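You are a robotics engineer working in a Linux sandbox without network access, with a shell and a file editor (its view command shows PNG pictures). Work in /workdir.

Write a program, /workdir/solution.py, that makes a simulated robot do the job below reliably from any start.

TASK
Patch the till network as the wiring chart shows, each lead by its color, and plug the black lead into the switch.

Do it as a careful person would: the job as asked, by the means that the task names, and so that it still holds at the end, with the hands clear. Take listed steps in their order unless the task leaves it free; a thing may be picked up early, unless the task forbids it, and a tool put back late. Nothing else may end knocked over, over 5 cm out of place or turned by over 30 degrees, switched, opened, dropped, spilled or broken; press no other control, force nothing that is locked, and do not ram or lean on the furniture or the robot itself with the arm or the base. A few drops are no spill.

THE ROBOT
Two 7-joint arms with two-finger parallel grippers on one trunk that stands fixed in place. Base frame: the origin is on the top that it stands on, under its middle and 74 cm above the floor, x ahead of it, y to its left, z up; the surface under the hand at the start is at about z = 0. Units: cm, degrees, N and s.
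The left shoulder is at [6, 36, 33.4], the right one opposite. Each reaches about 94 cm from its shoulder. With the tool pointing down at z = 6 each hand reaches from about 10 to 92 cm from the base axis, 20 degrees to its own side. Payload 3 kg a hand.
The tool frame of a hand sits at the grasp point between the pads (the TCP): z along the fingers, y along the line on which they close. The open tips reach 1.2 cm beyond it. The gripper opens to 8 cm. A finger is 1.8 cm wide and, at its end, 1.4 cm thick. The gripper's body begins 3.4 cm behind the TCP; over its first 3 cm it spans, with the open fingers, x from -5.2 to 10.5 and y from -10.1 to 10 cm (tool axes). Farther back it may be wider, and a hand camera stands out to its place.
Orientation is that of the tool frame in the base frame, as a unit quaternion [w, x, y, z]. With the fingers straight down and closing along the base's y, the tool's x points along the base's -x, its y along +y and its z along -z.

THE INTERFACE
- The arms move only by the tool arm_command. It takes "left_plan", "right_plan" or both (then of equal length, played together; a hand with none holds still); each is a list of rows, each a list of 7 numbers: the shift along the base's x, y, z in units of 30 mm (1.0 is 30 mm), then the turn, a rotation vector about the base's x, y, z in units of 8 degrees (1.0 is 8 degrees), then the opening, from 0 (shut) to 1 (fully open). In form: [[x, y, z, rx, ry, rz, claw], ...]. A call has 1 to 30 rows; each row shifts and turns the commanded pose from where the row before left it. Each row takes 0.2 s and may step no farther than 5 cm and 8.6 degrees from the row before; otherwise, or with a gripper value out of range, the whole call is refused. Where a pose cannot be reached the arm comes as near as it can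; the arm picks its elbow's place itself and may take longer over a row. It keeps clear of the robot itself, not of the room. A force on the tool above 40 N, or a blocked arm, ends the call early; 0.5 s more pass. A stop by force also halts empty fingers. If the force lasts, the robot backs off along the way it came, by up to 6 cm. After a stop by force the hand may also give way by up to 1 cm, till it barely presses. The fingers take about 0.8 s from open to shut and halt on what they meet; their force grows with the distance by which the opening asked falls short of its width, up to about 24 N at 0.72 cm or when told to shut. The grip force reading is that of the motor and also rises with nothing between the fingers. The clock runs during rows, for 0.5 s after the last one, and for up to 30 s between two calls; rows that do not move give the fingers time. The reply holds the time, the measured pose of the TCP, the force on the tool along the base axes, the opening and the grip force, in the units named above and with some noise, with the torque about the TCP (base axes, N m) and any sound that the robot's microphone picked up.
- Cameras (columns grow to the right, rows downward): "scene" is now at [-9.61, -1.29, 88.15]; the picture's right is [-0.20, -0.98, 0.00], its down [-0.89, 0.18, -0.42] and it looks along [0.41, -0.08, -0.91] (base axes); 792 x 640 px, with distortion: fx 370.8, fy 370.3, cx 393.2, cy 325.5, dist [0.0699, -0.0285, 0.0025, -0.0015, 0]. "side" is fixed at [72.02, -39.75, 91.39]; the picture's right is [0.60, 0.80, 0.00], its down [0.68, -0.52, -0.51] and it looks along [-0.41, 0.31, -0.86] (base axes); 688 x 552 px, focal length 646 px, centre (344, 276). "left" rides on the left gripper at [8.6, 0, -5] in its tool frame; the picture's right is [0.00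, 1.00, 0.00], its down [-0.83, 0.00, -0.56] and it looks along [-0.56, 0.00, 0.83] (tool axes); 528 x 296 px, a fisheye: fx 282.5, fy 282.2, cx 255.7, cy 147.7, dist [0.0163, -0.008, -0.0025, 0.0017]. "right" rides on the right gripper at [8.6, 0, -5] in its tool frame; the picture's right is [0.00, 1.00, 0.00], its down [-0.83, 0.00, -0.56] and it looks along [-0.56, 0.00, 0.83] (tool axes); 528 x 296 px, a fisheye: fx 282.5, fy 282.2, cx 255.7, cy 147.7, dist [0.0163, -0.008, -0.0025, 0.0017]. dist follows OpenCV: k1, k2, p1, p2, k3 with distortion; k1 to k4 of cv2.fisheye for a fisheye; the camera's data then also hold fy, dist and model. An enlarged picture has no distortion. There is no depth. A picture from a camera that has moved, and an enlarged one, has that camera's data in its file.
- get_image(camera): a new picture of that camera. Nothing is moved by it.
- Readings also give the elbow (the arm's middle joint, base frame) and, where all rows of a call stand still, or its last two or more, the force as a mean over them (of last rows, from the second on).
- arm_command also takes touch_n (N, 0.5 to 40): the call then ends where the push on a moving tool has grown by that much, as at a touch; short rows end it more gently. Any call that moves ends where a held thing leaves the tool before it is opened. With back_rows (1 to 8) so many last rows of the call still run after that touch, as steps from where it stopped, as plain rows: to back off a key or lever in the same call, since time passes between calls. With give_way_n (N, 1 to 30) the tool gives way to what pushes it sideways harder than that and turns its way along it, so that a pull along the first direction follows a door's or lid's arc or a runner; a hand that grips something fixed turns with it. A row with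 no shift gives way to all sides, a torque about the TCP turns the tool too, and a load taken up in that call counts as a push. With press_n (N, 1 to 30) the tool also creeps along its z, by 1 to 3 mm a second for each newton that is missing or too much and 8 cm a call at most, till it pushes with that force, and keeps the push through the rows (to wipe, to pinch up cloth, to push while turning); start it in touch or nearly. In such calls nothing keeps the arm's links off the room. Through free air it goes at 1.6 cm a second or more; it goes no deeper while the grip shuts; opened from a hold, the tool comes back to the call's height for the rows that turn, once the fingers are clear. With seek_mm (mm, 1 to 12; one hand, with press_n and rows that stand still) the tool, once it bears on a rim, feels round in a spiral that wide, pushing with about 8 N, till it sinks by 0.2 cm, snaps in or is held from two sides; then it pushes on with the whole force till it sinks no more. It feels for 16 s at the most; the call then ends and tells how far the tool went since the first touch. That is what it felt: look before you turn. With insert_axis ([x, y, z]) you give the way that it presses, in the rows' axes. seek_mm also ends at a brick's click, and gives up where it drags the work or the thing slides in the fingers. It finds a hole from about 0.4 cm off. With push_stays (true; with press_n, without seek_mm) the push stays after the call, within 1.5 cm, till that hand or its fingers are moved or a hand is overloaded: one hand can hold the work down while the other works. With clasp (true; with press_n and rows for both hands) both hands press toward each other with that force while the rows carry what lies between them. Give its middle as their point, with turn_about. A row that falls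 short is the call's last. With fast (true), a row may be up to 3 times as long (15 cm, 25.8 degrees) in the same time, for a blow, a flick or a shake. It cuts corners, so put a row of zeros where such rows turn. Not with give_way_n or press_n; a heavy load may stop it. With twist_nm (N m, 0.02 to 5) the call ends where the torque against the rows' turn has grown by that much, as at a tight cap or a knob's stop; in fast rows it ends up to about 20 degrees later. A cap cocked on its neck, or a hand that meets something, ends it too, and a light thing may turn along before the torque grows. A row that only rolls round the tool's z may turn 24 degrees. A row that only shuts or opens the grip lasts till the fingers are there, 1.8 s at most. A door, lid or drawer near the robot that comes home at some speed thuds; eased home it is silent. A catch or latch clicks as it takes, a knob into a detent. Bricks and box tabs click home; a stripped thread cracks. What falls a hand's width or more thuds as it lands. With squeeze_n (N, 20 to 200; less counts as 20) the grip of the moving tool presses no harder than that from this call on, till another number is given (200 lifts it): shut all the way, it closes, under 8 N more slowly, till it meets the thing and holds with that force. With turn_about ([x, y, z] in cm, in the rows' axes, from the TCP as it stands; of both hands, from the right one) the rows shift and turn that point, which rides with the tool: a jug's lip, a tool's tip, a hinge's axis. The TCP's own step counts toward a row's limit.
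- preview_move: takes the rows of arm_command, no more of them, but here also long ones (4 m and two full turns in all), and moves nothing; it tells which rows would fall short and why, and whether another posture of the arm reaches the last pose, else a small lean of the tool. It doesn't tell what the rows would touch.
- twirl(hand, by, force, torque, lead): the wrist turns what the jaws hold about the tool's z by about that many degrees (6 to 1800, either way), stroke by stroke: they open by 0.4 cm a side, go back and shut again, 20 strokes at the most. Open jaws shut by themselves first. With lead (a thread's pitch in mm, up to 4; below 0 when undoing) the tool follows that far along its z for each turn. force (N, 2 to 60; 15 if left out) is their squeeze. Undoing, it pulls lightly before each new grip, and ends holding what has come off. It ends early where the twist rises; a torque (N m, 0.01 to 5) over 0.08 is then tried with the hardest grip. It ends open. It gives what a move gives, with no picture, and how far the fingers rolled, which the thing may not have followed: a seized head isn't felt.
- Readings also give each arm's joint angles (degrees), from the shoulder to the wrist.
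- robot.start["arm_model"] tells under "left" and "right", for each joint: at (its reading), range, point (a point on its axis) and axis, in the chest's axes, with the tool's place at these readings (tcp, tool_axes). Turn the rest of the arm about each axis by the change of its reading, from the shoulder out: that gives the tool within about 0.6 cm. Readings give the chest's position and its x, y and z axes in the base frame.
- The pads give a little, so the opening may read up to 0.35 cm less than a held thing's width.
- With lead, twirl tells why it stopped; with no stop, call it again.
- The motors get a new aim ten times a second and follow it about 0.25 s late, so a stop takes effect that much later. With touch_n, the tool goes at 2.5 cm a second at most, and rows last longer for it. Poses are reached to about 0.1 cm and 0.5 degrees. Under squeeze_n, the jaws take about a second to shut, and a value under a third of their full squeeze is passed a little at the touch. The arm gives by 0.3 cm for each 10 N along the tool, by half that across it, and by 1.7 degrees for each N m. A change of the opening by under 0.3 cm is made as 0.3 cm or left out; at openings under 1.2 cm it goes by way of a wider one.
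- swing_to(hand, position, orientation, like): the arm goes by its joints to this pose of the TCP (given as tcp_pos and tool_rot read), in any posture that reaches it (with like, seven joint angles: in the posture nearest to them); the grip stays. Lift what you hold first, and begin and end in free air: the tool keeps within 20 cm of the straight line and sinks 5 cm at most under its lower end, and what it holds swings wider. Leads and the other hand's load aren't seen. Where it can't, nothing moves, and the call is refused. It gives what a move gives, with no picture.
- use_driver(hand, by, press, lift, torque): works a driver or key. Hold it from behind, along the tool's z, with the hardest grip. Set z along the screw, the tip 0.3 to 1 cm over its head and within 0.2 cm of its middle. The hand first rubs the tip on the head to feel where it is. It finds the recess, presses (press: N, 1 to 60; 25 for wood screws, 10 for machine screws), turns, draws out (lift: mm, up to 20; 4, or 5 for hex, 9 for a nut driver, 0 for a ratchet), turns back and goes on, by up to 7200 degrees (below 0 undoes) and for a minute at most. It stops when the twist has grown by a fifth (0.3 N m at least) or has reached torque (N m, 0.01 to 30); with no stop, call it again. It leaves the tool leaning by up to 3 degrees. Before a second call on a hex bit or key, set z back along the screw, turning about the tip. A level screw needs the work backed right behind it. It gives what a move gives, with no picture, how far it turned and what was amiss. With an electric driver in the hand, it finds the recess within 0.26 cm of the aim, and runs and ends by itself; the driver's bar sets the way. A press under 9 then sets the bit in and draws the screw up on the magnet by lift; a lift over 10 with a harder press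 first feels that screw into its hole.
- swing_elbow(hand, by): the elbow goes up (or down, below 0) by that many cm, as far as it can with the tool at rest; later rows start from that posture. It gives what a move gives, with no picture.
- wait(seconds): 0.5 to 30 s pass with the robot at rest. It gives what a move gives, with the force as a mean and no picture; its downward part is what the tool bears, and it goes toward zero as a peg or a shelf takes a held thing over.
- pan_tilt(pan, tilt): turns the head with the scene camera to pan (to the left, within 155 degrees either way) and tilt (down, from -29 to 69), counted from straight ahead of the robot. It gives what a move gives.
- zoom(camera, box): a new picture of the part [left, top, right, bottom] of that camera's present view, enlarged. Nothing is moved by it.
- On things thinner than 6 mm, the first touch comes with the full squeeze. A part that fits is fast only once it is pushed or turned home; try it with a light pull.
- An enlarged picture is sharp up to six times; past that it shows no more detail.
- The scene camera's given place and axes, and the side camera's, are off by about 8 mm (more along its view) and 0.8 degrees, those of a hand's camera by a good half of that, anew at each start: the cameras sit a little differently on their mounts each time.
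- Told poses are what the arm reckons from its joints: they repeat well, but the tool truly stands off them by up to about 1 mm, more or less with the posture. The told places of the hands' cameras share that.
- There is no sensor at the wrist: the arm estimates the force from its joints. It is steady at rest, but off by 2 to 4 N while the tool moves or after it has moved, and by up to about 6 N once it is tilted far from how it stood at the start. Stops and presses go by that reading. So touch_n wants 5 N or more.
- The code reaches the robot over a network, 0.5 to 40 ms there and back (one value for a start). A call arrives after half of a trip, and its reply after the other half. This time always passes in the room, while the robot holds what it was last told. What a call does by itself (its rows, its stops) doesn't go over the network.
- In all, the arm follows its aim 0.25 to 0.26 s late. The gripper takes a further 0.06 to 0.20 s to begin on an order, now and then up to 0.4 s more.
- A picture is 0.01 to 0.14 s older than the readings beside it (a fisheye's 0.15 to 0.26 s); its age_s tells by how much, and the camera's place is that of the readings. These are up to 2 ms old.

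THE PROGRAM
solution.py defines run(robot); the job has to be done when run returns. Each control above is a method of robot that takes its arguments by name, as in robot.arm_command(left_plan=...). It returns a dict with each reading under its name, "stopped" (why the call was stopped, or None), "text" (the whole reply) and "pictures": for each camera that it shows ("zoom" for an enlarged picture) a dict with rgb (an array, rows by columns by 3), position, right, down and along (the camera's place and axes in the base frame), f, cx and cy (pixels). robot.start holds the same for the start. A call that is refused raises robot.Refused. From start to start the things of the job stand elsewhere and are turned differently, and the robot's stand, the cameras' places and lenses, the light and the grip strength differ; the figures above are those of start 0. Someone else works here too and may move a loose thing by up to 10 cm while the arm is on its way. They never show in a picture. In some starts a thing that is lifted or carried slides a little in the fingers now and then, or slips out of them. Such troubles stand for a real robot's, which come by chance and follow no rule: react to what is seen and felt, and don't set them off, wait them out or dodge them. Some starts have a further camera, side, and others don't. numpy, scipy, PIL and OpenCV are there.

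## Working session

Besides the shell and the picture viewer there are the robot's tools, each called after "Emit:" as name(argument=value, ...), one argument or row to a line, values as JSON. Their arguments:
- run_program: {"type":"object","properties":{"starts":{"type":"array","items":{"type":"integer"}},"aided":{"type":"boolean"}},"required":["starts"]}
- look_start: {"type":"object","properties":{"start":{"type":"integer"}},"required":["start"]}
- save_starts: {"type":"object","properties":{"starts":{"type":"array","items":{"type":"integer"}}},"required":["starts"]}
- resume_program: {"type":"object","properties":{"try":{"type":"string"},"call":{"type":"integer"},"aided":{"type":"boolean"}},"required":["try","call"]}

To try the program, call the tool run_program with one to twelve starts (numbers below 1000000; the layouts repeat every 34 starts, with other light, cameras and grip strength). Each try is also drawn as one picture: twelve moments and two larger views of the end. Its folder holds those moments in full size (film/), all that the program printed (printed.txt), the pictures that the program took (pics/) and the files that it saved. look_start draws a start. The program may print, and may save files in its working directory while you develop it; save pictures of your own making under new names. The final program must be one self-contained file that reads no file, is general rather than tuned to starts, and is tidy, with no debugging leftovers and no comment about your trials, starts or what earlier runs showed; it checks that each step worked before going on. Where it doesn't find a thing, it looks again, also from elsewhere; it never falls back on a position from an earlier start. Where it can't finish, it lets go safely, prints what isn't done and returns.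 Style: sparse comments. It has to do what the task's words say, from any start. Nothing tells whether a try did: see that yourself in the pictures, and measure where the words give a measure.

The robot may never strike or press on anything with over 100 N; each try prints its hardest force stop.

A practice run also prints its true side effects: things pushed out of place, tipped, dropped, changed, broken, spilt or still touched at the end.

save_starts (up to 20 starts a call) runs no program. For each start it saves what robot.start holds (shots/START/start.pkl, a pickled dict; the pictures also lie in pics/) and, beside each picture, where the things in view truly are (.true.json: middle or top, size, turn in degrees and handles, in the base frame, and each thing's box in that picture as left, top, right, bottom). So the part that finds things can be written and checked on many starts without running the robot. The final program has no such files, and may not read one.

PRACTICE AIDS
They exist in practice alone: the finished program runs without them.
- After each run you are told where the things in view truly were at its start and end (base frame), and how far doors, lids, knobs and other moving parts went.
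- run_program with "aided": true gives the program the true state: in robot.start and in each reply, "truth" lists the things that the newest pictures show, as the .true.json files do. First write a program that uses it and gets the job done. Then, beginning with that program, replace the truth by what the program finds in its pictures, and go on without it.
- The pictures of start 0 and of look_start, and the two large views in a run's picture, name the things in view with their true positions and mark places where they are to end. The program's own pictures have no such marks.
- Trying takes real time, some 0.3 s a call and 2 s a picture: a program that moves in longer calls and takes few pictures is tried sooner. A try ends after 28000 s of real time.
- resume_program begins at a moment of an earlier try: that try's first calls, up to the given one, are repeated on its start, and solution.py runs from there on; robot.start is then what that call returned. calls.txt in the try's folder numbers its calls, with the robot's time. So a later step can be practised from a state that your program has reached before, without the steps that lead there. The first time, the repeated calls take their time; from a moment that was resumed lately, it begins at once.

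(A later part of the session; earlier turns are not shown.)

```bash
cd /workdir && cat src/p3_arm.py src/p4_setup.py src/p5_plan.py
```

```text
# ---------------------------------------------------------------- arms

class Arm:
    """One arm with its camera, driven in the board's frame."""

    def __init__(self, job, name):
        self.job, self.name = job, name
        self.side = 1 if name == 'left' else -1
        self.shoulder = np.array(job.robot.start['chest position']) + [6.0, 36.0 * self.side, 0.0]
        self.mount = np.zeros(6)
        self.opening = min(8.0, float(self.reading('gripper_width')))
        self.holding = False
        self.goal = self.measured(self.wound_yaw())
        lens = View.of(job.robot.start['pictures'][name])
        self.lens = lens.placed(inv(frame(self.goal)) @ lens.T)

    def reading(self, key):
        return np.array(self.job.reply[f'{self.name}_{key}'], float)

    def measured(self, near_yaw):
        T = np.eye(4)
        T[:3, :3] = Rotation.from_quat(np.roll(self.reading('tool_rot'), -1)).as_matrix() @ FLIP
        T[:3, 3] = self.reading('tcp_pos')
        return coords(T, near_yaw)

    def to_base(self, v):
        board = self.job.board
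        return np.concatenate([apply(frame(board), v[..., :3]), v[..., 3:] + [board[3], 0, 0]], -1)

    def to_board(self, v):
        board = self.job.board
        return np.concatenate([apply(inv(frame(board)), v[..., :3]), v[..., 3:] - [board[3], 0, 0]], -1)

    @property
    def aim(self):
        return self.to_board(self.goal)

    @property
    def at(self):
        return self.to_board(self.measured(self.goal[3]))

    @property
    def force(self):
        return self.reading('contact_force') @ frame(self.job.board)[:3, :3]

    def strain(self, v):
        """Below 1 where the arm can take the pose; the yaw counts with its winding."""
        v = self.to_base(v)
        up = frame(v)[..., :3, 2]
        flange = v[..., :3] + 20.7 * up - self.shoulder
        radial = flange - np.sum(flange * up, -1, keepdims=True) * up
        stretch = norm(flange - 8.8 * radial / norm(radial, axis=-1, keepdims=True), axis=-1)
        twist = self.side * (v[..., 3] - bearing(flange)) + 45.0
        # The idle arm needs more room at the height of its shoulder, and when it is reached past.
        other = flange[..., :2] + [0.0, 2 * self.shoulder[1]]
        past = np.clip(1 - self.side * other[..., 1] / 8, 0, 1.5)
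        room = 21 + past * np.interp(v[..., 2], [7, 13], [0.5, 3.7]) + np.interp(v[..., 2], [14, 17], [0, 5])
        return np.max([0.5 + (stretch / 70.5) ** 2 / 2, 26.7 / norm(flange, axis=-1),
                       np.abs(twist) / 152.0, room / norm(other, axis=-1)], 0)

    def effort(self, v):
        """The worst strain on the way down to the pose along the fingers."""
        return np.max([self.strain(backed(v, height)) for height in (0, 6, 12)], 0)

    def cramp(self, v):
        """How far the pose lies within the ring round the arm's own base where its elbow is nearly folded."""
        return np.clip(35 - norm(self.to_base(v)[..., :2] - self.shoulder[:2], axis=-1), 0, None)

    def route(self, start, end, limit):
        """A path that bends and leans away from where the strain would pass the limit, short of the boxes."""
        line = np.linspace(start, end, 10)

        def bends(x):
            ahead, left, pitch, roll = np.pad(x.reshape(4, -1), ((0, 0), (1, 1)))
            return pose(ahead, left, 0, 0, 3 * pitch, 3 * roll)

        def cost(x):
            path = line + bends(x)
            return np.r_[0.3 * x, np.diff(bends(x), axis=0).ravel() * np.tile([1, 1, 0, 0, 0.4, 0.4], len(line) - 1),
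                         300 * np.clip(self.strain(path) - limit, 0, None),
                         10 * np.clip(path[:, 0] - np.maximum(line[:, 0], -4.5), 0, None)]

        return list(line + bends(least_squares(cost, np.zeros(4 * (len(line) - 2)), max_nfev=20).x))

    def way(self, start, end, onward):
        """A route from which the robot says that it can go on through the onward poses; None if there is none."""
        routes = (self.route(start, end, limit) for limit in (0.96, 0.9, 0.85))
        return next((route for route in routes if self.can(route + onward)), None)

    def rows(self, path, step):
        rows, last = [], self.goal
        for v in map(self.to_base, path):
            # Close to its own base the arm swings its elbow about, so it is given more time there.
            stride = min(step, 2.2) if norm(v[:2] - self.shoulder[:2]) < 42 else step
            count = int(max(1, np.ceil(norm(v[:3] - last[:3]) / stride), np.ceil(np.abs(v - last)[3:].sum() / 8.2)))
            frames = [frame(last + (v - last) * k / count) for k in range(count + 1)]
            for a, b in zip(frames, frames[1:]):
                turn = Rotation.from_matrix(b[:3, :3] @ a[:3, :3].T).as_rotvec(degrees=True)
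                rows.append(np.r_[(b - a)[:3, 3] / 3.0, turn / 8.0, self.opening / 8.0].tolist())
            last = v
        return rows

    def can(self, path):
        """Whether the robot says that it can follow the whole path from here."""
        rows = np.array(self.rows(path, 4.5))
        merged = []
        for group in np.array_split(rows, min(len(rows), 30)):
            turn = Rotation.identity()
            for row in group:
                turn = Rotation.from_rotvec(8.0 * row[3:6], degrees=True) * turn
            merged.append(np.r_[group[:, :3].sum(0), turn.as_rotvec(degrees=True) / 8.0, group[-1, 6]].tolist())
        try:
            return 'fall short' not in self.job.robot.preview_move(**{f'{self.name}_plan': merged})['text']
        except self.job.robot.Refused:
            return False

    def move(self, *path, opening=None, step=4.5, rest=0, **options):
        """Follows the path; returns why it was cut short, or None."""
        if opening is not None:
            self.opening, self.holding = opening, False
        rows = self.rows(path, step) if path else []
        rows += [[0.0] * 6 + [float(self.opening) / 8.0]] * max(rest, not path)
        for first in range(0, len(rows), 30):
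            reply = self.job.robot.arm_command(**{f'{self.name}_plan': rows[first:first + 30]}, **options)
            self.job.reply = reply
            if reply['stopped'] or 'press_n' in options:
                self.goal = self.measured(self.wound_yaw())
                self.holding &= 'left the tool' not in reply['text']
                return reply['stopped']
        if path:
            self.goal = self.to_base(path[-1])
            miss = self.at - path[-1]
            if norm(miss[:3]) > 0.9 or norm(miss[3:]) > 5:
                self.goal = self.measured(self.wound_yaw())
                return 'out of reach'
        return None

    def wound_yaw(self):
        """The hand's yaw with its winding, roughly, from the wrist's last joint."""
        return bearing(self.reading('tcp_pos') - self.shoulder) + self.side * self.reading('joint angles')[6]

    def go(self, *path, **options):
        stopped = self.move(*path, **options)
        if stopped:
            raise Trouble(f'the {self.name} arm did not arrive ({stopped})')

    def swing(self, azimuth, radius, z, yaw):
        """By the joints to an upright pose, with the elbow straight over the arm."""
        upper, fore, out, rise = 32.7, 39.3, radius - 8.8, z + 20.7 - self.shoulder[2]
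        span = np.hypot(out, rise)
        elbow = 206.7 - np.degrees(np.arccos((upper ** 2 + fore ** 2 - span ** 2) / (2 * upper * fore)))
        lean = 75.4 - np.degrees(np.arctan2(rise, out) + np.arccos((upper ** 2 + span ** 2 - fore ** 2) / (2 * upper * span)))
        like = [-self.side * azimuth, lean, 0.0, elbow, 0.0, 180 - lean - elbow, self.side * (yaw - azimuth)]
        goal = pose(*(self.shoulder[:2] + radius * heading(azimuth)), z, yaw)
        orientation = np.roll(Rotation.from_matrix(frame(goal)[:3, :3] @ FLIP).as_quat(), 1)
        self.job.reply = self.job.robot.swing_to(hand=self.name, position=goal[:3].tolist(),
                                                 orientation=orientation.tolist(), like=[float(q) for q in like])
        self.goal = self.measured(self.wound_yaw()) if self.job.reply['stopped'] else goal
        if self.job.reply['stopped']:
            raise Trouble(f'the {self.name} arm was stopped on its way')

    def shaft(self, v, spare=0):
        """The nearest upright pose above which the hand can go straight up, clear of the robot and the chart."""
        x, y, turn = combinations(*[np.arange(-20, 21, 2.0)] * 2, [0, 20, -20, 45, -45, 90, -90])
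        spots = v * [1, 1, 1, 1, 0, 0] + pose(x, y, 0, turn)
        high = spots * [1, 1, 0, 1, 1, 1] + pose(z=TRAVEL_Z)
        reach, trunk = (norm(self.to_base(spots)[:, :2] - middle, axis=1) for middle in (self.shoulder[:2], 0))
        cost = (np.hypot(x, y) + np.abs(turn) / 8 + 300 * np.clip(self.strain(high) - 0.96 + spare / 200, 0, None)
                + 5 * np.clip(33 + spare - reach, 0, None) + 3 * np.clip(min(20, norm(self.to_base(v)[:2])) - trunk, 0, None)
                + np.clip(spots[:, 0] - max(v[0], -2), 0, None) + 9 * np.clip(spots[:, 0] - max(v[0], 2), 0, None))
        return spots[cost.argmin()]

    def rise(self):
        """Up to travelling height: straight, else farther out from the shoulder, else by the joints."""
        for spare, low, high in ((0, 9, 1), (4, 5, 8), (9, 5, 8), (15, 3, 8)):
            if self.goal[2] > TRAVEL_Z - high:
                return
            if self.goal[2] > 8 and self.reading('joint angles')[5] < -25:
                break
            lifted = self.aim + pose(z=np.clip(low - self.goal[2], 0, 6))
            spot = self.shaft(lifted, spare)
            self.move(lifted, spot, np.r_[spot[:2], TRAVEL_Z, spot[3:]])
        if self.goal[2] < 8:
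            self.move(self.aim - pose(np.clip(self.aim[0] + 10, 0, 8)), step=1.5, touch_n=SNAG)
        spot = self.shaft(self.aim, 4)
        self.swing_round(self.to_base(np.r_[spot[:2], TRAVEL_Z, spot[3:]]))

    def swing_round(self, goal):
        """Round the arm's own base to an upright pose in the base frame."""
        start, end = (np.array([bearing(v[:2] - self.shoulder[:2]), norm(v[:2] - self.shoulder[:2]), v[2], v[3]])
                      for v in (self.goal, goal))
        for share in np.linspace(0, 1, 2 + int(abs(end[0] - start[0]) / 75))[1:]:
            self.swing(*(start + share * (end - start)))

    def travel(self, target, opening):
        """Up, across and down to the target."""
        self.rise()
        spot = self.shaft(target)
        self.swing_round(self.to_base(np.r_[spot[:2], TRAVEL_Z, spot[3:]]))
        path = [np.r_[spot[:2], target[2:]], target]
        if not self.can(path):
            raise Trouble(f'the {self.name} arm cannot get there')
        self.go(*path, opening=opening, rest=2)

    def park(self):
        azimuth = PARK_AZIMUTH * self.side
        spot = pose(*(self.shoulder[:2] + PARK_REACH * heading(azimuth)), PARK_Z, azimuth)
        if norm(self.goal - spot) > 0.5:
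            self.rise()
            self.swing_round(spot)

    def zoom_on(self, point, span):
        """The zoom that shows so many cm round a point of the hand's frame."""
        x, y, z = apply(inv(self.lens.T @ frame(self.mount)), point)
        return np.degrees([np.arctan2(x, np.hypot(y, z)), np.arctan2(y, z), span / norm([x, y, z])])

    def picture(self, zoom):
        """A zoomed picture as the robot tells it, in the base frame."""
        column, row, width = self.lens.f * np.radians(zoom) + np.r_[self.lens.centre, 0]
        row = min(row, len(self.lens.rgb) - 3)
        box = np.round([column - width / 2, row - 2, column + width / 2, row + 2]).tolist()
        return View.of(self.job.robot.zoom(camera=self.name, box=box)['pictures']['zoom'])

    def look(self, zoom):
        view = self.picture(zoom)
        return view.placed(inv(frame(self.job.board)) @ view.T @ frame(self.mount))


# ---------------------------------------------------------------- the job

@dataclass
class Grasp:
    cost: float
    kind: str
    arm: Arm
    hand: np.ndarray
    opening: float
    direct: bool
    plug: Plug
    port: int

    @property
    def pinch(self):
        """The step of the cable that lies between the fingers."""
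        return norm(self.plug.cable - self.hand[:2], axis=1).argmin()

    @property
    def beyond(self):
        """The length of lead from the fingers to the plug's front."""
        return 0.5 * self.pinch - TAIL

    @property
    def onward(self):
        """The bearing of the cable, towards the plug, at the fingers."""
        return bearing(self.plug.cable[self.pinch - 2] - self.plug.cable[self.pinch + 2])


class Job:
    def __init__(self, robot):
        self.robot, self.reply = robot, robot.start
        self.board = pose()
        self.ports = PORTS.copy()
        self.arms = [Arm(self, 'left'), Arm(self, 'right')]
        self.scene = None
        self.scene_fix = np.eye(4)
        self.wiring = None
        self.marks = None
        self.plugged, self.home = set(), set()
        self.history, self.blocked = [], []
        self.doubts, self.turns = Counter(), Counter()

    def park(self):
        for arm in self.arms:
            arm.park()

    def scene_zoom(self, corners):
        """The scene camera's zoom on the given points, in the board's frame."""
        pixels = self.scene.placed(self.scene_fix @ self.scene.T).project(corners)
        size = np.array(self.scene.rgb.shape[1::-1])
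        box = np.r_[np.clip(pixels.min(0), 0, size - 20), np.clip(pixels.max(0), 20, size)]
        view = View.of(self.robot.zoom(camera='scene', box=box.round().tolist())['pictures']['zoom'])
        return view.placed(self.scene_fix @ view.T)

    def locate_board(self):
        for pan, tilt in ((0, 62), (35, 55), (-35, 55), (0, 45), (70, 55), (-70, 55)):
            self.reply = self.robot.pan_tilt(pan=pan, tilt=tilt)
            self.scene = View.of(self.robot.get_image(camera='scene')['pictures']['scene'])
            board = find_board(self.scene, (30, 0), 75, 0.3)
            if board is None:
                continue
            self.scene_fix = inv(frame(board))
            view = self.scene_zoom(block([-5, 14], [-15, -52], [BOX_TOP]))
            shift = find_board(view, (4, SWITCH_MIDDLE), 20, 0.08)
            if shift is not None:
                self.board = coords(frame(board) @ frame(shift))
                self.scene_fix = inv(frame(self.board))
                return
        raise Trouble('the switch was not found')

    def read_wiring(self):
        for left, right in ((15, -50), (25, -20), (-5, -65)):
            self.wiring = read_chart(self.scene_zoom(block([22], [left, right], [8, 27])))
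            if self.wiring:
                self.wiring['black'] = [POWER]
                return
        raise Trouble('the wiring chart could not be read')

    def calibrate(self):
        """Finds the ports and how each hand's camera sits, from several views of the ports."""
        def stations(y, swing):
            return [pose(-4, y, 13, 0, 8), pose(-5, y + swing / 8, 11, -swing, 8), pose(-5, y - swing / 8, 11, swing, 8)]
< truncated lines 314-401 >
... 1.1, 0.2):
            ports, cameras = placed(x)
            sought = [(n, k, find_port(camera, ports[k], search, k == POWER)) for n, camera in enumerate(cameras)
                      for k in np.flatnonzero(camera.shows(camera.project(ports), 0.8 * camera.scale(ports)[:, None]))]
            seen = [(n, k, cameras[n].project(spot)) for n, k, spot in sought if spot is not None]
            x = least_squares(cost, x, x_scale=spread).x
        good = sum(k != POWER and gap < 0.06 for (_, k, _), gap in zip(seen, norm(misfit(x), axis=1)))
        DBG('adjust', sum(k != POWER for _, k, _ in sought), good, unpack(x)[0][[0, 1, 3]], x[7:10], x[13:16])
        return good / max(sum(k != POWER for _, k, _ in sought), 3 * len(views)), *unpack(x)[:3]

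    # ------------------------------------------------------------ planning

    def clear(self, hands, opening, margin=0.2):
        """Whether the hand in each of these poses keeps off the board's boxes and the robot's feet."""
        points = apply(frame(hands), np.r_[HAND_POINTS, finger_points(opening)])
        x, y, z = np.moveaxis(points, -1, 0)
        hit = np.zeros(x.shape, bool)
        for x0, x1, y0, y1, top in SOLIDS:
            hit |= (x > x0 - margin) & (x < x1 + margin) & (y > y0 - margin) & (y < y1 + margin) & (z < top + 0.15)
        for foot, radius in ((pose(), 5.6), *((pose(*arm.shoulder), 10.4) for arm in self.arms)):
            middle = self.arms[0].to_board(foot)
            hit |= (x - middle[0]) ** 2 + (y - middle[1]) ** 2 < radius ** 2
        return ~hit.any(-1) & (z[..., :len(HAND_POINTS)].min(-1) > 1.7)

    @staticmethod
    def stand(spots, yaw, pitch, roll, opening, floor):
        """Hand poses whose fingers straddle the spots, with their lowest corner at the floor's height."""
        hands = pose(0, 0, 0, yaw, pitch, roll)
        T = frame(hands)
        hands[:, 2] = floor - apply(T, finger_points(opening))[..., 2].min(1)
        up = T[:, :3, 2]
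        hands[:, :2] = spots[..., :2] + up[:, :2] * ((hands[:, 2] - spots[..., 2]) / up[:, 2])[:, None]
        return hands

    def serves(self, arm, port):
        return arm.strain(pose(*self.ports[port]) + pose([-3.8, -1.6], 0, [3, 0.6])).max() < 1

    def plug_grasps(self, plug, others):
        """Ways to take the plug by its sides."""
        tall = others[others[:, 2] > 0]
        for grip, opening in ((GRIP_X, 3.0), (GRIP_X, 2.2), (GRIP_X + 0.5, 2.2)):
            spot = apply(frame(plug.pose), [grip, 0, 0]) + [0, 0, 0.25]
            level, lift = pose(*spot, plug.pose[3])[None], np.clip(spot[2] - 0.95, 0, 3)
            flip, pitch, roll, floor = combinations([0, 180], [0, 7, 14, -10, -20, -30], [0, 5, -5, 9, -9, 13, -13, 16, -16],
                                                    np.array([0.13, 0.4, 0.65, 0.85]) + lift)
            hands = self.stand(spot, plug.pose[3] + flip, pitch, roll, opening, floor)
            bite = spot[2] + 0.45 - apply(frame(hands), [[0, -0.75, -1.2], [0, 0.75, -1.2]])[..., 2].max(1)
            width = opening / 2 + 1.5
            crowd = covered(others, level, 0.8) + np.where(floor > 0.6, covered(tall, level, width), covered(others, level, width))
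            cost = (4 * np.clip(1.1 - bite, 0, 1) + np.abs(roll) / 8 + np.abs(pitch) / 10 + 0.7 * (opening < 3)
                    + 5 * (grip - GRIP_X) + crowding(crowd))
            yield 'plug', opening, hands, np.where(bite > 0.46, cost, np.inf), (flip == 0) & (pitch > -15)

    def cable_grasps(self, kind, plug, others):
        """Ways to pinch the cable: near the plug to move it, or farther back to turn it over."""
        first, best, last = (plug.hidden + 3, plug.hidden + 5, 72) if kind == 'cable' else (14, 24, 42)
        steps = np.arange(first, min(len(plug.cable) - 3, last), 2)
        if not len(steps):
            return
        spots = np.c_[plug.cable[steps], np.full(len(steps), 0.3)]
        level = pose(*spots.T, bearing(plug.cable[steps - 2] - plug.cable[steps + 2]))
        n, turn, pitch, roll = combinations(np.arange(len(steps)), [0, 15, -15, 180, 195, 165], [0, 12, -12, -25], [0, 5, -5])
        for opening in (2.0, 1.3):
            crowd = crowding(covered(others, level, opening / 2 + 1.6)) + np.minimum(covered(others, level, 3.3, 1.8) / 12, 4)
            hands = self.stand(spots[n], level[n, 3] + turn, pitch, roll, opening, 0.06)
            cost = (6 + np.abs(steps[n] - best) / 7 + crowd[n] + (turn > 90) + (turn % 180 > 0) * 4 / opening
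                    + np.abs(pitch) / 8 + np.abs(roll) / 3 + 2 * (opening < 2))
            yield kind, opening, hands, cost, False

    def slide_grasps(self, plug, others):
        """Ways to press the shut fingertips on a cable that lies along the board, to slide its plug out."""
        steps = np.arange(plug.hidden + 4, min(len(plug.cable) - 3, plug.hidden + 20))
        steps = steps[plug.cable[steps, 0] > -9]
        if len(steps):
            n, front, yaw, pitch = combinations(steps, [0, 0.3, 0.55], [0, 20, -20], [0, 8, 15])
            hands = pose(*plug.cable[n].T, 0.25, yaw, pitch)
            hands[:, :3] += hands[:, :3] - apply(frame(hands), np.c_[front, 0 * n, 0 * n - 1.2][:, None])[:, 0]
            crossing = np.abs(heading(bearing(plug.cable[n - 2] - plug.cable[n + 2]))[:, 0])
            cost = (8 + np.abs(n - plug.hidden - 5) / 3 + 2 * front + np.abs(yaw) / 20 + pitch / 10 + 6 * crossing ** 2
                    + np.minimum(covered(others, hands, 1.6, 1.2) / 10, 6))
            yield 'slide', 0.0, hands, cost + 2 * crowding(covered(others[others[:, 2] > 0], hands, 1.8, 1.3)), False

    def misgiving(self, arm, kind, hands):
        """Extra cost of hand poses that are like ones tried before."""
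        cost = np.zeros(len(hands))
        for grasp, weight in self.history:
            if grasp.kind == kind:
                apart = norm(hands[:, :2] - grasp.hand[:2], axis=1) / 4 + np.abs(wrap(hands[:, 3] - grasp.hand[3])) / 90
                cost += weight * np.clip(1.3 - apart, 0, 1) * (1 if grasp.arm is arm else 0.4)
        for grasp in self.blocked:
            cost += 15 * (grasp.kind == kind) * (norm(hands[:, :2] - grasp.hand[:2], axis=1) < 3)
        return cost

    def grasps(self, plug, port, marks, like=None):
        """The ways found to get at the plug, cheapest first; with `like`, only those near that grasp."""
        others, found, askew = without(marks, plug), [], self.doubts[port] >= 2
        ways = [*self.cable_grasps('cable', plug, others), *self.slide_grasps(plug, others)]
        if not plug.hidden:
            ways += self.plug_grasps(plug, others)
        if askew:
            ways += self.cable_grasps('turn', plug, others)
        for kind, opening, hands, cost, forward in ways:
            if like and like.kind != kind:
                continue
            cost = np.where(self.clear(hands, opening), cost, np.inf) + askew * {'turn': -4, 'plug': 10}.get(kind, 8)
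            for arm, turn in product([like.arm] if like else self.arms, (0, 360, -360)):
                wound = hands + pose(yaw=turn)
                direct = forward & np.full(len(hands), turn == 0 and not askew and self.serves(arm, port))
                effort = arm.effort(wound)
                total = (cost + 4 * (kind == 'plug') * ~direct + 0.3 * arm.cramp(hands)
                         + np.where(effort < 1, 20 * np.clip(effort - 0.9, 0, 1), np.inf))
                if like:
                    apart = norm(wound[:, :2] - like.hand[:2], axis=1) * (kind != 'plug')
                    total += np.where((np.abs(wound[:, 3] - like.hand[3]) < 100) & (apart < 5), apart / 2, np.inf)
                else:
                    total += self.misgiving(arm, kind, wound)
                found += [Grasp(total[n], kind, arm, wound[n], opening, direct[n], plug, port)
                          for n in np.argsort(total)[:6] if np.isfinite(total[n])]
        return sorted(found, key=lambda grasp: grasp.cost)

    def anchor(self, plug, port):
        """The lead's other end, and how much lead there is from it to the plug; no limit if that end is loose."""
        if plug.colour == 'black':
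            return SUPPLY_EXIT[:2] - [3, 0], BLACK_LENGTH - 7
        for other in set(self.wiring[plug.colour]) & self.plugged - {port}:
            return self.ports[other][:2] - [7, 0], PATCH_LENGTH - 10
        far = plug.cable[-1] - plug.pose[:2]
        return plug.pose[:2] + far * PATCH_LENGTH / norm(far), np.inf

    def ease(self, plug, port, places):
        """From 0 to 1, how easily the plug could be taken at each of these places."""
        others = without(self.marks, plug)[::2]
        takes = pose(*(places[:, :2] + GRIP_X * heading(places[:, 3])).T, 1.35, places[:, 3])
        easy = self.clear(takes, 3.0)
        easy &= np.any([(a.effort(takes) < 0.96) & (self.misgiving(a, 'plug', takes) < 2.5) & self.serves(a, port)
                        for a in self.arms], 0)
        easy[easy] = covered(others[others[:, 2] > 0], takes[easy], 3.4, 2.0) < 2
        ease = easy.astype(float)
        ease[easy] -= 0.45 * (covered(others, takes[easy], 3.0, 2.0) > 1)
        return ease

    def destinations(self, grasp, lean=0):
        """Hand poses, best first, that lay the held lead down so that its plug is easy to take."""
        plug, port, arm = grasp.plug, grasp.port, grasp.arm
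        now, stance = plug.pose, grasp.hand
        anchor, limit = self.anchor(plug, port)
        if lean:
            # A lifted plug comes down again straight ahead of the fingers.
            now = pose(*(stance[:2] + 0.85 * grasp.beyond * heading(grasp.onward)), 0, now[3] + wrap(grasp.onward - now[3]))
            stance = pose(*stance[:2], 1.9 - apply(frame(pose(roll=lean)), HAND_POINTS)[:, 2].min(), stance[3], 0, lean)
        xs, ys, turns = np.arange(-29, -3, 2.0), np.arange(-58, 21, 2.0), np.arange(-120, 121, 15.0)
        x, y, turn = combinations(xs, ys, turns)
        places = pose(x, y, 0, now[3] + turn)
        ease = self.ease(plug, port, places)
        room = ndi.uniform_filter(ease.reshape(len(xs), len(ys), -1), 3, mode='nearest').ravel()

        before, after = now[:2] - anchor, places[:, :2] - anchor
        distance, lever = norm(after - before, axis=1), stance[:2] - now[:2]
        hands = pose(*(places[:, :2] + apply(frame(pose(yaw=turn)), [np.r_[lever, 0]])[:, 0, :2]).T,
                     stance[2], stance[3] + turn, *stance[4:])
        trunk = np.minimum(*(norm(arm.to_base(v)[:, :2], axis=1) for v in (places, hands)))
        slack, chord, span = limit - grasp.beyond, hands[:, :2] - anchor, norm(stance[:2] - anchor)
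        bend = turn - wrap(bearing(after) - bearing(before))
        if np.isfinite(limit):
            # Slack has to bulge out flat towards the robot, or it rears up into a loop.
            bulge = np.degrees(np.sqrt(6 * np.clip(1 - norm(chord, axis=1) / slack, 0, 1)))
            bend = places[:, 3] - lie(port) - wrap(bearing(chord) - lie(port)) + np.sign(lie(port)) * bulge
        cost = (8 * (1 - ease) + 10 * (1 - room) + 0.15 * distance + 0.5 * arm.cramp(hands)
                + 0.3 * np.clip(span - norm(chord, axis=1), 0, None) + 0.02 * np.abs(bend) + 0.07 * np.clip(np.abs(bend) - 30, 0, None)
                + 0.06 * np.clip(np.abs(places[:, 3]) - 100, 0, None) + 0.6 * np.clip(21 - trunk, 0, None)
                + 0.5 * np.clip(np.abs(y + 20) - 34, 0, None) + 0.2 * np.clip(np.abs(x + 15) - 4, 0, None))
        usable = (arm.effort(hands) < 1) & self.clear(hands, 3.0)
        if lean:
            wrist, body = backed(hands, 21), apply(frame(hands), HAND_POINTS)
            usable &= (wrist[:, 0] < -3) & (np.abs(wrist[:, 1] + 22) < 38)
            usable &= np.all((body[..., 0] < -9) | (body[..., 2] > 7), 1)
            usable &= norm(chord, axis=1) ** 2 + (TURN_Z - 4) ** 2 < slack ** 2
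        else:
            # A plug far from the fingers follows only a pull.
            cost += max(norm(lever) - 7, 0) * (np.abs(turn) / 100 + 0.03 * (distance - (after - before) @ lever / norm(lever)))
            cost += 10 * (distance + np.abs(turn) / 10 < 3)
            usable &= norm(chord, axis=1) <= max(slack, span)
        order = np.flatnonzero(usable)[np.argsort(cost[usable])][:200]
        order = order[np.argsort(cost[order] + 3 * (covered(without(self.marks, plug), hands[order], 2.6) > 2))]
        DBG('destinations', lean, len(order), *[f'{places[n][[0, 1, 3]].round()} {cost[n]:.1f} {room[n]:.2f}' for n in order[:1]])
        return hands[order[np.isin(np.arange(len(order)), (0, 1, 3, 7, 15, 31))]]

    def pulls(self, grasp, pivot):
        """Hand poses, best first, that swing the cable round its fixed end and so draw the plug after it."""
        arm, stance, behind = grasp.arm, grasp.hand, grasp.plug.cable[grasp.pinch - 20]
        swing, share, follow = combinations(np.arange(-120, 121, 10.0), [0.95, 0.8], [0.7, 0.35, 0])
        lever = stance[:2] - pivot
        hands = pose(*(pivot + norm(lever) * share[:, None] * heading(bearing(lever) + swing)).T,
                     stance[2] + 1.7, stance[3] + follow * swing, *stance[4:])
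        cost = (arm.cramp(hands) - np.minimum(norm(hands[:, :2] - behind, axis=1), 28) + np.abs(swing) * (1 - follow) / 30
                + np.clip(hands[:, 0] + 10, 0, None))
        usable = np.flatnonzero((arm.effort(hands) < 1) & self.clear(hands, 5.0) & (np.abs(hands[:, 1] + 20) < 38))
        DBG('pulls', hands[usable[np.argsort(cost[usable])][:1]])
        return hands[usable[np.argsort(cost[usable])][:18:3]]

    def choose(self, ends):
        """The next grasp: a lead that is half done comes first, then the one nearest the board."""
        def urgency(colour):
            nearest = max(plug.pose[0] for plug, _ in ends if plug.colour == colour)
            return not self.plugged & set(self.wiring[colour]), -nearest

        order = sorted({plug.colour for plug, _ in ends}, key=urgency)
        options = []
        for plug, port in ends:
            for grasp in self.grasps(plug, port, self.marks)[:1]:
                cost = (grasp.cost + 18 * order.index(plug.colour) + 3 * (port in SWITCH) + 6 * bool(plug.hidden)
                        + sum(weight for tried, weight in self.history if tried.port == port) / 2)
                anchor, limit = self.anchor(plug, port)
                if np.isinf(limit):
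                    # The end that is plugged first shoves the other one along, or drags it under what crosses it.
                    cost += 0.2 * max(PATCH_LENGTH - 8 - norm(self.ports[port][:2] - [8, 0] - anchor), 0)
                    cost -= 7 * (covered(without(self.marks, plug), pose(*plug.cable[:26].T), 0.7, 0.7).max() > 5)
                options.append((cost, grasp))
                DBG('   option', round(options[-1][0], 1), plug.colour, port, plug.pose[[0, 1, 3]], grasp.kind, grasp.arm.name, grasp.hand, grasp.opening, grasp.direct)
        return min(options, key=lambda option: option[0])[1] if options else None
```

```bash
cd /workdir && cat src/p6_act.py; cat src/dbg.py
```

```text
    # ------------------------------------------------------------ looking

    def survey(self, view, colours, known):
        """Adds the loose plugs that the picture shows to the known ones. Gives each with the port it belongs in."""
        bench = Bench(view, (-42, 4), (-72, 26), 0.15, self.plugged_colours())
        self.marks = np.r_[self.marks, bench.marks] if known else bench.marks
        return [end for colour in colours
                for end in self.loose_ends(view, bench, colour, [plug for plug, _ in known if plug.colour == colour])]

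    def loose_ends(self, view, bench, colour, known):
        empty = [port for port in self.wiring[colour] if port not in self.plugged]
        seated = [self.ports[port] for port in self.wiring[colour] if port in self.plugged]
        plugs = [plug for plug in known if not plug.hidden]
        plugs += [plug for plug in bench.plugs[colour]
                  if all(norm(plug.pose[:2] - view.behind(port, 0.6)) > 1.5 for port in seated)
                  and all(norm(plug.pose[:2] - other.pose[:2]) > 3 for other in plugs)
                  and (colour != 'black' or len(plug.cable) > 24)]
        plugs = (plugs + [plug for plug in known if plug.hidden])[:len(empty)]
        exits = [port + [TAIL, 0, 0] for port in seated] + [SUPPLY_EXIT] * (colour == 'black')
        traces = [plug.cable for plug in plugs] + [bench.trace(colour, view.behind(spot, 0.6), 180) for spot in exits]
        if len(traces) == 2:
            plugs = [joined(plug, trace) for plug, trace in zip(plugs, traces[::-1])]
        elif traces and len(traces[0]) > 14:
            plugs.append(hidden_end(colour, traces[0]))
        plugs.sort(key=lambda plug: -plug.pose[1])
        if len(plugs) < len(empty) and plugs and plugs[0].pose[1] < plugs[0].cable[-1][1]:
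            empty = empty[1:]
        return [(wound(plug, port), port) for plug, port in zip(plugs, empty)]

    def plugged_colours(self):
        return {colour for colour, ports in self.wiring.items() if self.plugged & set(ports)}

    def next_grasp(self, colours):
        """Chooses from the scene camera's picture, and looks with the hands where that shows too little."""
        self.park()
        ends = self.survey(self.scene_zoom(block([-34, 8], [20, -66], [0])), colours, [])
        grasp, lookouts = self.choose(ends), self.lookouts()
        while lookouts:
            wanted = self.plugged_colours() & set(colours) | {grasp.plug.colour} if grasp else colours
            missing = {port for colour in wanted for port in self.wiring[colour]} - self.plugged
            missing -= {port for plug, port in ends if not plug.hidden}
            if not missing:
                break
            guesses = [plug.pose[:2] for plug, port in ends if port in missing] or [self.ports[min(missing)][:2]]
            arm, station = lookouts.pop(np.argmin([norm(spot[:2] - guesses[0]) for _, spot in lookouts]))
            if grasp and len(lookouts) < 2:
                break
            try:
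                arm.travel(arm.shaft(station), 8.0)
                ends = self.survey(arm.look(WIDE).above_fingers(), colours, ends)
            except (Trouble, self.robot.Refused) as trouble:
                print(trouble)
            arm.park()
            grasp = self.choose(ends)
        return grasp

    def lookouts(self):
        """Poses from which each hand's camera sees the bench before its own shoulder, and the middle."""
        return [(arm, spot) for arm in self.arms for spot in (
            arm.to_board(pose(*(arm.shoulder[:2] + [30, 5 * arm.side]), TRAVEL_Z, -170 * arm.side)),
            pose(-8, -21 + 14 * arm.side, TRAVEL_Z))]

    def look_again(self, grasp, zoom):
        """Plans the grasp afresh from the hand's own picture; None if it shows no such way."""
        arm, plug = grasp.arm, grasp.plug
        view = arm.look(zoom)
        x, y = grasp.hand[:2]
        bench = Bench(view.above_fingers(), (x - 11, x + 11), (y - 11, y + 11), 0.1, self.plugged_colours())
        unseen = without(self.marks, plug)
        marks = np.r_[bench.marks, unseen[bench.at(bench.shown, unseen[:, :2]) == 0]]
        if grasp.kind == 'plug':
            near = [p for p in bench.plugs[plug.colour] if norm(p.pose[:2] - plug.pose[:2]) < 7]
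            seen = min(near, key=lambda p: norm(p.pose[:2] - plug.pose[:2]), default=plug)
            start = pose(*seen.pose[:3], plug.pose[3] + wrap(seen.pose[3] - plug.pose[3]))
            place, match = fit_plug(view, plug.colour, start, [1, 1, 0.08, 15, 3, 4])
            DBG('   fit', place, round(match, 2), len(near), TRUTH(self, plug.colour, frame(place)))
            if not near and match < 0.5:
                raise Trouble(f'the {plug.colour} plug is no longer there')
            if zoom == CLOSE and grasp.direct and plug.colour != 'black' and match > 0.6 and on_its_side(view, place):
                self.doubts[grasp.port] = 2
                raise Trouble(f'the {plug.colour} plug lies on its side')
            cable = plug.cable if norm(place[:2] - plug.pose[:2]) < 2 else seen.cable
            plug = Plug(plug.colour, place if match > 0.4 else start, np.r_[seen.cable, cable[len(seen.cable):]])
        else:
            cable = bench.centred(plug.colour, plug.cable)
            if cable is None:
                raise Trouble(f'the {plug.colour} cable is no longer there')
            plug = Plug(plug.colour, plug.pose + pose(*(cable[0] - plug.cable[0])), cable, plug.hidden)
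        for option in self.grasps(plug, grasp.port, marks, grasp)[:6]:
            if option.cost < grasp.cost + 12 and arm.can([backed(option.hand, 6), option.hand]):
                DBG('   plan', option.kind, option.hand, option.opening, option.cost)
                return replace(option, cost=grasp.cost)
        return None

    def held_pose(self, arm, colour, guess):
        """The pose of the plug in the hand's frame."""
        view = arm.look(arm.zoom_on(apply(frame(guess), [GRIP_X, 0, 0]), 5.8))
        held, match = fit_held(view.placed(inv(frame(arm.at)) @ view.T), colour, guess)
        DBG('   held', held, match, arm.reading('gripper_width'), TRUTH(self, colour, frame(arm.at) @ frame(held)))
        if match < 0.35:
            raise Trouble(f'the {colour} plug is not seen in the hand')
        return held

    # ------------------------------------------------------------ handling

    def take(self, grasp):
        """Brings the fingers down to the lead, looking twice on the way. Gives the grasp as made."""
        arm, colour = grasp.arm, grasp.plug.colour
        arm.travel(backed(grasp.hand, 12), grasp.opening)
        nearer = self.look_again(grasp, DOWN) or grasp
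        arm.go(backed(nearer.hand, 6), opening=nearer.opening, rest=2)
        final = self.look_again(nearer, CLOSE)
        if final is None:
            self.blocked.append(grasp)
            raise Trouble(f'the {colour} lead cannot be taken that way')
        arm.go(backed(final.hand, 3), opening=final.opening, step=2)
        aim = final.hand + np.r_[(arm.aim - arm.at)[:3], 0, 0, 0]
        for _ in range(2):
            if not arm.move(aim, step=0.5, touch_n=12) or arm.force[2] > 6:
                break
        miss = arm.at - final.hand
        DBG('   down', miss[:3], arm.force)
        if miss[2] > (0.6 if final.kind == 'slide' else 0.3) or norm(miss[:2]) > 0.5:
            self.blocked.append(grasp)
            raise Trouble(f'the fingers did not get down to the {colour} lead')
        return final

    def handle(self, grasp):
        grasp = self.take(grasp)
        arm, colour = grasp.arm, grasp.plug.colour
        if grasp.kind == 'slide':
            return self.slide(grasp)
        arm.move(opening=0.0)
        width = float(arm.reading('gripper_width'))
        DBG('   width', width)
        if not (1.2 < width < 2.05 if grasp.kind == 'plug' else width < 0.75):
            arm.move(opening=grasp.opening)
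            raise Trouble(f'the fingers did not close on the {colour} lead alone')
        arm.holding, self.blocked = True, []
        anchor, limit = self.anchor(grasp.plug, grasp.port)
        if grasp.kind == 'cable' and grasp.beyond > limit / 2:
            return self.pull(grasp, anchor + [3, 0])
        held = coords(inv(frame(arm.at)) @ frame(grasp.plug.pose))
        raised = backed(arm.aim, 2)
        arm.go(raised, np.r_[raised[:2], max(CARRY_Z, raised[2]), raised[3:]], step=1, rest=2)
        if grasp.kind == 'turn':
            return self.turn_over(grasp)
        if arm.reading('gripper_width') > 1.7:
            # Held across its corners, the plug has to be set down flat first.
            self.doubts[grasp.port] += colour != 'black'
        elif grasp.direct:
            return self.insert(grasp, self.held_pose(arm, colour, held))
        return self.lay_down(grasp)

    def slide(self, grasp):
        """Draws the cable away from the board, and a little back to part it from the leads that it met."""
        arm, start = grasp.arm, grasp.arm.aim
        paths = [[start - pose(far), start - pose(far - 2)] for far in np.clip(start[0] + 13, 7, 11) * np.array([1, 0.75, 0.5])]
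        self.blocked = []
        arm.move(*next((path for path in paths if arm.can(path)), paths[-1]), step=0.4, touch_n=18)
        DBG('   slid', (arm.at - start)[:3], arm.force)

    def pull(self, grasp, pivot):
        arm = grasp.arm
        paths = ([arm.aim + pose(z=1.7), hand] for hand in self.pulls(grasp, pivot))
        arm.move(*next(filter(arm.can, paths), []), step=0.5, touch_n=10)
        self.release(arm)

    def lay_down(self, grasp):
        arm = grasp.arm
        for hand in self.destinations(grasp):
            route = arm.way(arm.aim, np.r_[hand[:2], CARRY_Z, hand[3:]], [hand])
            if route:
                arm.go(*route, step=1.5, touch_n=SNAG)
                break
        else:
            hand = grasp.hand
        arm.move(hand + pose(z=2), hand + pose(z=0.3), step=0.5, touch_n=12)
        self.release(arm)

    def turn_over(self, grasp):
        """Lowers the hanging plug with the hand leaning far over, so that it tips onto its next face."""
        arm, plug = grasp.arm, grasp.plug
        facing = np.sign(heading(grasp.hand[3]) @ heading(grasp.onward))
        self.turns[grasp.port] += 1
        for lean in np.array([66, 55, -66, -55]) * facing * (-1) ** self.turns[grasp.port]:
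            for hand in self.destinations(grasp, lean):
                top = pose(*hand[:2], TURN_Z, hand[3])
                leaning, upright = [top + pose(roll=lean), hand], [hand * [1, 1, 1, 1, 0, 0], pose(*hand[:2], 3.5, hand[3])]
                route = arm.way(arm.aim, top, leaning + upright)
                if route:
                    arm.go(*route, *leaning, step=2.5, rest=1, touch_n=SNAG)
                    for port in self.wiring[plug.colour]:
                        self.doubts[port] = 0
                    arm.move(opening=3.5)
                    arm.move(*upright, step=1.5, touch_n=12)
                    return self.release(arm)
        return self.lay_down(grasp)

    @staticmethod
    def release(arm):
        """Opens and draws the fingers up gently, as a cable may still catch in the groove of a finger."""
        arm.move(opening=max(arm.opening, 2.8))
        arm.move(backed(arm.aim, 1.3), step=1, touch_n=10)
        arm.move(opening=5.0)
        start = arm.aim
        for shift, turn in ((0, 0), (2.5, 0), (-2.5, 0), (0, 40), (0, -40)):
            low = start + pose(*(shift * heading(start[3] + 90)), 0, turn)
            if arm.move(low, low + pose(z=8), step=1, touch_n=10) in (None, 'out of reach'):
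                break

    def let_go(self, arm):
        """Sets down whatever the hand still holds, away from the boxes."""
        if arm.holding:
            here = arm.aim
            away = pose(min(here[0], -13), here[1], max(here[2], 3), here[3])
            arm.move(np.r_[away[0], here[1:]], away, step=1.5, touch_n=SNAG)
            arm.move(pose(*arm.aim[:2], 1.7, away[3]), step=0.5, touch_n=10)
            self.release(arm)
        elif arm.opening == 0:
            arm.move(opening=2.6)

    # ------------------------------------------------------------ plugging

    def hand_for(self, held, colour, port, gap, pitch, z=0.0):
        """The hand's pose that points the held plug at the port, its tip that far before the face."""
        nose = BLACK_NOSE if colour == 'black' else PATCH_NOSE
        tip = frame(pose(*self.ports[port]) + pose(-gap, 0, z, 0, pitch))
        return coords(tip @ frame(pose(-nose)) @ inv(frame(held)))

    def entry_pitch(self, arm, held, colour, port):
        """The least slant at which the hand can push the plug home as it holds it; None if there is none."""
        if held[2] - held[0] * np.sin(np.radians(held[4])) < -1.65 or not 0.9 < held[0] < 2.8 or abs(held[5]) > 17:
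            return None
        depth = BLACK_NOSE if colour == 'black' else PATCH_NOSE
        for pitch in (0, 3, -3, 6, -6, 9):
            hands = np.array([self.hand_for(held, colour, port, gap, pitch) for gap in (-depth, 0.8)])
            if self.clear(hands[:1], 1.5, 0.05)[0] and arm.strain(hands).max() < 1.03:
                return pitch
        return None

    def carry(self, grasp, held):
        """Brings the plug before its port, if possible nose up as its hanging cable would have it."""
        arm, colour, port = grasp.arm, grasp.plug.colour, grasp.port
        pitch = self.entry_pitch(arm, held, colour, port)
        if pitch is None:
            return None
        # The black plug shows only against the wood, so it stops farther from the switch.
        far, tilt = 6.5 if colour == 'black' else 3.5, min(CARRY_PITCH, 20 + held[4])
        for gap, tilt in ((far, tilt), (far, pitch), (2.0, pitch), (1.0, pitch)):
            before = self.hand_for(held, colour, port, gap, tilt)
            onward = [self.hand_for(held, colour, port, x, pitch) for x in (gap, -1.3)]
            tipped = np.r_[arm.aim[:4], before[4:]]
            if arm.strain(tipped) > max(0.96, arm.strain(arm.aim)):
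                tipped = arm.aim
            route = arm.way(tipped, np.r_[before[:2], CARRY_Z, before[3:]], onward)
            if route:
                arm.go(*route, step=2, touch_n=SNAG)
                return gap
        return None

    def insert(self, grasp, held):
        arm, colour, port = grasp.arm, grasp.plug.colour, grasp.port
        gap = self.carry(grasp, held)
        if gap is None:
            return self.lay_down(grasp)
        above = arm.aim
        for rise in (0, -0.35, 0.35):
            arm.go(self.hand_for(held, colour, port, gap, self.entry_pitch(arm, held, colour, port) or 0), step=1, rest=2)
            held = self.held_pose(arm, colour, held)
            pitch = self.entry_pitch(arm, held, colour, port)
            if pitch is None:
                arm.go(above, step=1)
                return self.lay_down(grasp)
            ready = self.hand_for(held, colour, port, 0.5, pitch, rise)
            arm.go(ready - pose(0.4), step=0.5, rest=1)
            arm.go(arm.aim + (ready - arm.at), step=0.25, rest=1)
            snapped = self.push(arm, press_n=27, seek_mm=3)
            depth = (arm.at - ready)[0] - 0.5
            DBG('   depth', depth, 'pitch', pitch, snapped, arm.at - ready, arm.force, TRUTH(self, colour, frame(arm.at) @ frame(held)))
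            if not snapped and depth > 0.55:
                snapped = self.push_firmly(arm)
                depth = (arm.at - ready)[0] - 0.5
            if snapped or depth > 0.75:
                self.plugged.add(port)
                if snapped:
                    self.home.add(port)
                arm.move(opening=2.6)
                return None
            # Where the tip met the face tells how far the plug stands out of the fingers.
            held[0] -= min(depth, 0.3)
            arm.go(arm.aim - pose(1.3), step=0.5)
        self.doubts[port] += colour != 'black'
        raise Trouble(f'the {colour} plug does not go into {PORT_NAMES[port]}')

    def push(self, arm, **options):
        """Pushes the held plug towards its port; tells whether it was heard to snap in."""
        arm.move(rest=8, insert_axis=frame(self.board)[:3, 0].tolist(), **options)
        DBG('   push', options, [l for l in self.reply['text'].split('\n') if 'went' in l], arm.at, arm.force)
        return any('heard' in line and ('snap' in line or 'click' in line) for line in self.reply['text'].splitlines())

    def push_firmly(self, arm):
        return any([self.push(arm, press_n=force) for force in (30, 30, 2)])

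    def check(self, colour, port):
        """Looks at a port that should hold its plug, and pushes the plug again unless it is known to be home."""
        seat = pose(*self.ports[port])
        hover = seat + pose(-1.5, 0, 6)
        arm, idle = sorted(self.arms, key=lambda a: max(0.93, a.strain(seat - pose(4))) + a.goal[2] / 2000)
        idle.park()
        if abs(arm.aim[2] - hover[2]) < 0.5 and arm.can([hover]):
            arm.go(hover, rest=2)
        else:
            arm.travel(hover, 2.6)
        view = arm.look(CLOSE)
        place, match = fit_plug(view, colour, seat, [1, 0.2, 0.03, 3, 4, 3], [pose(), pose(-0.6), pose(-1.1)])
        DBG('   in port', colour, port, place - seat, match, TRUTH(self, colour, frame(place)))
        if match < 0.35:
            if port not in self.home or find_port(view, seat[:3], 0.2, port == POWER) is not None:
                self.plugged.discard(port)
                self.home.discard(port)
        elif port not in self.home or place[0] < seat[0] - 0.35:
            grip = pose(place[0] + GRIP_X, place[1], place[2] + 0.6)
            arm.go(backed(grip, 3))
            if arm.move(grip, step=0.5, touch_n=12) and arm.at[2] > grip[2] + 0.3:
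                raise Trouble(f'the fingers did not get round the plug in {PORT_NAMES[port]}')
            arm.move(opening=0.0)
            start = arm.at[0]
            if self.push_firmly(arm) or place[0] + arm.at[0] - start > seat[0] - 0.25:
                self.home.add(port)
            arm.move(opening=2.6)

    # ------------------------------------------------------------ the whole job

    def prepare(self):
        for arm in self.arms:
            arm.move(np.r_[arm.aim[:2], max(arm.aim[2], PARK_Z), arm.aim[3:]])
        self.park()
        self.locate_board()
        self.read_wiring()
        self.calibrate()

    def ends(self, colours):
        return sorted(((colour, port) for colour in colours for port in self.wiring[colour]), key=lambda end: end[1])

    def unfinished(self, colours):
        return [colour for colour in colours if not self.home >= set(self.wiring[colour])]

    def attempt(self, action, *arguments):
        try:
            action(*arguments)
            return True
        except (Trouble, self.robot.Refused, ValueError, IndexError) as trouble:
            print(f'{trouble}; looking again')
            DBGX(trouble)
        for arm in self.arms:
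            self.let_go(arm)
        return False

    def advance(self, colours):
        """Plugs in one plug, or moves a lead so that this becomes possible."""
        grasp = self.next_grasp(colours)
        if grasp is None:
            raise Trouble(f'no way is seen to take a lead ({", ".join(colours)})')
        DBG('DO', grasp.plug.colour, grasp.port, grasp.kind, grasp.arm.name, grasp.hand.round(), grasp.direct)
        askew = self.doubts[grasp.port] >= 2
        went_well = self.attempt(self.handle, grasp)
        if askew:
            self.doubts[grasp.port] = min(self.doubts[grasp.port], 1)
        self.history = [(tried, 0.9 * weight) for tried, weight in self.history]
        if grasp.port not in self.plugged:
            self.history.append((grasp, 2.0 if went_well and not grasp.direct else 5.0))

    def work(self):
        for colours, rounds in ((PATCH_COLOURS, 45), (COLOURS, 15)):
            for _ in range(rounds):
                self.attempt(self.advance, self.unfinished(colours))
                for colour, port in self.ends(colours):
                    for _ in range(3):
                        if port in self.plugged - self.home:
                            self.attempt(self.check, colour, port)
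                if not self.unfinished(colours):
                    for colour, port in self.ends(colours):
                        self.attempt(self.check, colour, port)
                DBG('plugged', self.plugged, 'home', self.home)
                if not self.unfinished(colours):
                    break


def run(robot):
    job = Job(robot)
    if job.attempt(job.prepare) or job.attempt(job.prepare):
        job.attempt(job.work)
    job.attempt(job.park)
    if job.wiring is None:
        print('Not done: no lead is plugged in')
        return
    undone = [f'{colour} in {PORT_NAMES[port]}' for colour, port in job.ends(COLOURS) if port not in job.home]
    print('Not done: ' + ', '.join(undone) if undone else 'All leads are plugged in as the chart shows.')


import pickle as _pickle, time as _time
np.set_printoptions(precision=2, suppress=True, linewidth=200)
class _Proxy:
    def __init__(s, r): s._r = r; s.start = r.start; s.Refused = r.Refused; s.log = [('start', {}, r.start)]; s.t = 0
    def __getattr__(s, n):
        def f(**k):
            try: r = getattr(s._r, n)(**k)
            except s.Refused as e:
                s.log.append((n, k, str(e))); print('   REFUSED', n, e); raise
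            s.log.append((n, k, r)); s.t = r.get('time_s', s.t)
            if r.get('stopped') or 'heard' in r.get('text', ''): print('   #', len(s.log) - 1, str(r.get('stopped'))[:110].split('; the comm')[0], [l for l in r['text'].split('\n') if 'heard' in l])
            return r
        return f
_P = [None]
_F = []
_print = print
def print(*a):
    if getattr(_P[0] and _P[0]._r, 'replay', False) is True or not _P[0]: return _print(*a)
    if not _F: _F.append(open('detail.txt', 'w'))
    _print(*a, file=_F[0], flush=True)
    if str(a[0]).startswith(('All leads', 'Not done', 'real', 'BUG')): _print(*a)
def DBG(*a): print(f'[{len(_P[0].log)-1} {_P[0].t:.0f}s]' if _P[0] else '', *[np.round(x, 3) if isinstance(x, (float, np.floating)) else x for x in a])
def DBGX(e):
    import traceback
    if isinstance(e, (ValueError, IndexError)): print('BUG', traceback.format_exc()[-900:])
def TRUTH(job, colour=None, near=None):
    for n, k, r in _P[0].log[::-1]:
        if isinstance(r, dict) and r.get('truth'):
            t = r['truth']; t = t['things'] if isinstance(t, dict) else t
            out = []
            for x in t:
                if 'plug' in x['name'] and (colour is None or x['name'].startswith(colour)):
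                    yaw = x['yaw'] + 90; c = np.array(x['centre'], float); c[:2] += (0.7 if 'black' in x['name'] else 0.6) * heading(yaw)
                    out.append((x['name'].split()[0], np.r_[apply(inv(frame(job.board)), c), wrap(yaw - job.board[3]), x['tilt'] - 90]))
            if near is not None and out: v = coords(near); p = min((p for _, p in out), key=lambda p: norm(p[:3] - v[:3])); return f'err {wrap(v[:5] - p)}'
            return out
    return []
_run = run
def run(robot):
    p = _P[0] = _Proxy(robot); t = _time.time(); c = _time.process_time()
    try: _run(p)
    finally:
        if getattr(robot, 'replay', False) is not True: _pickle.dump(p.log, open('log.pkl', 'wb'))
        print('real', round(_time.time() - t), 'cpu', round(_time.process_time() - c), 'calls', len(p.log))
```

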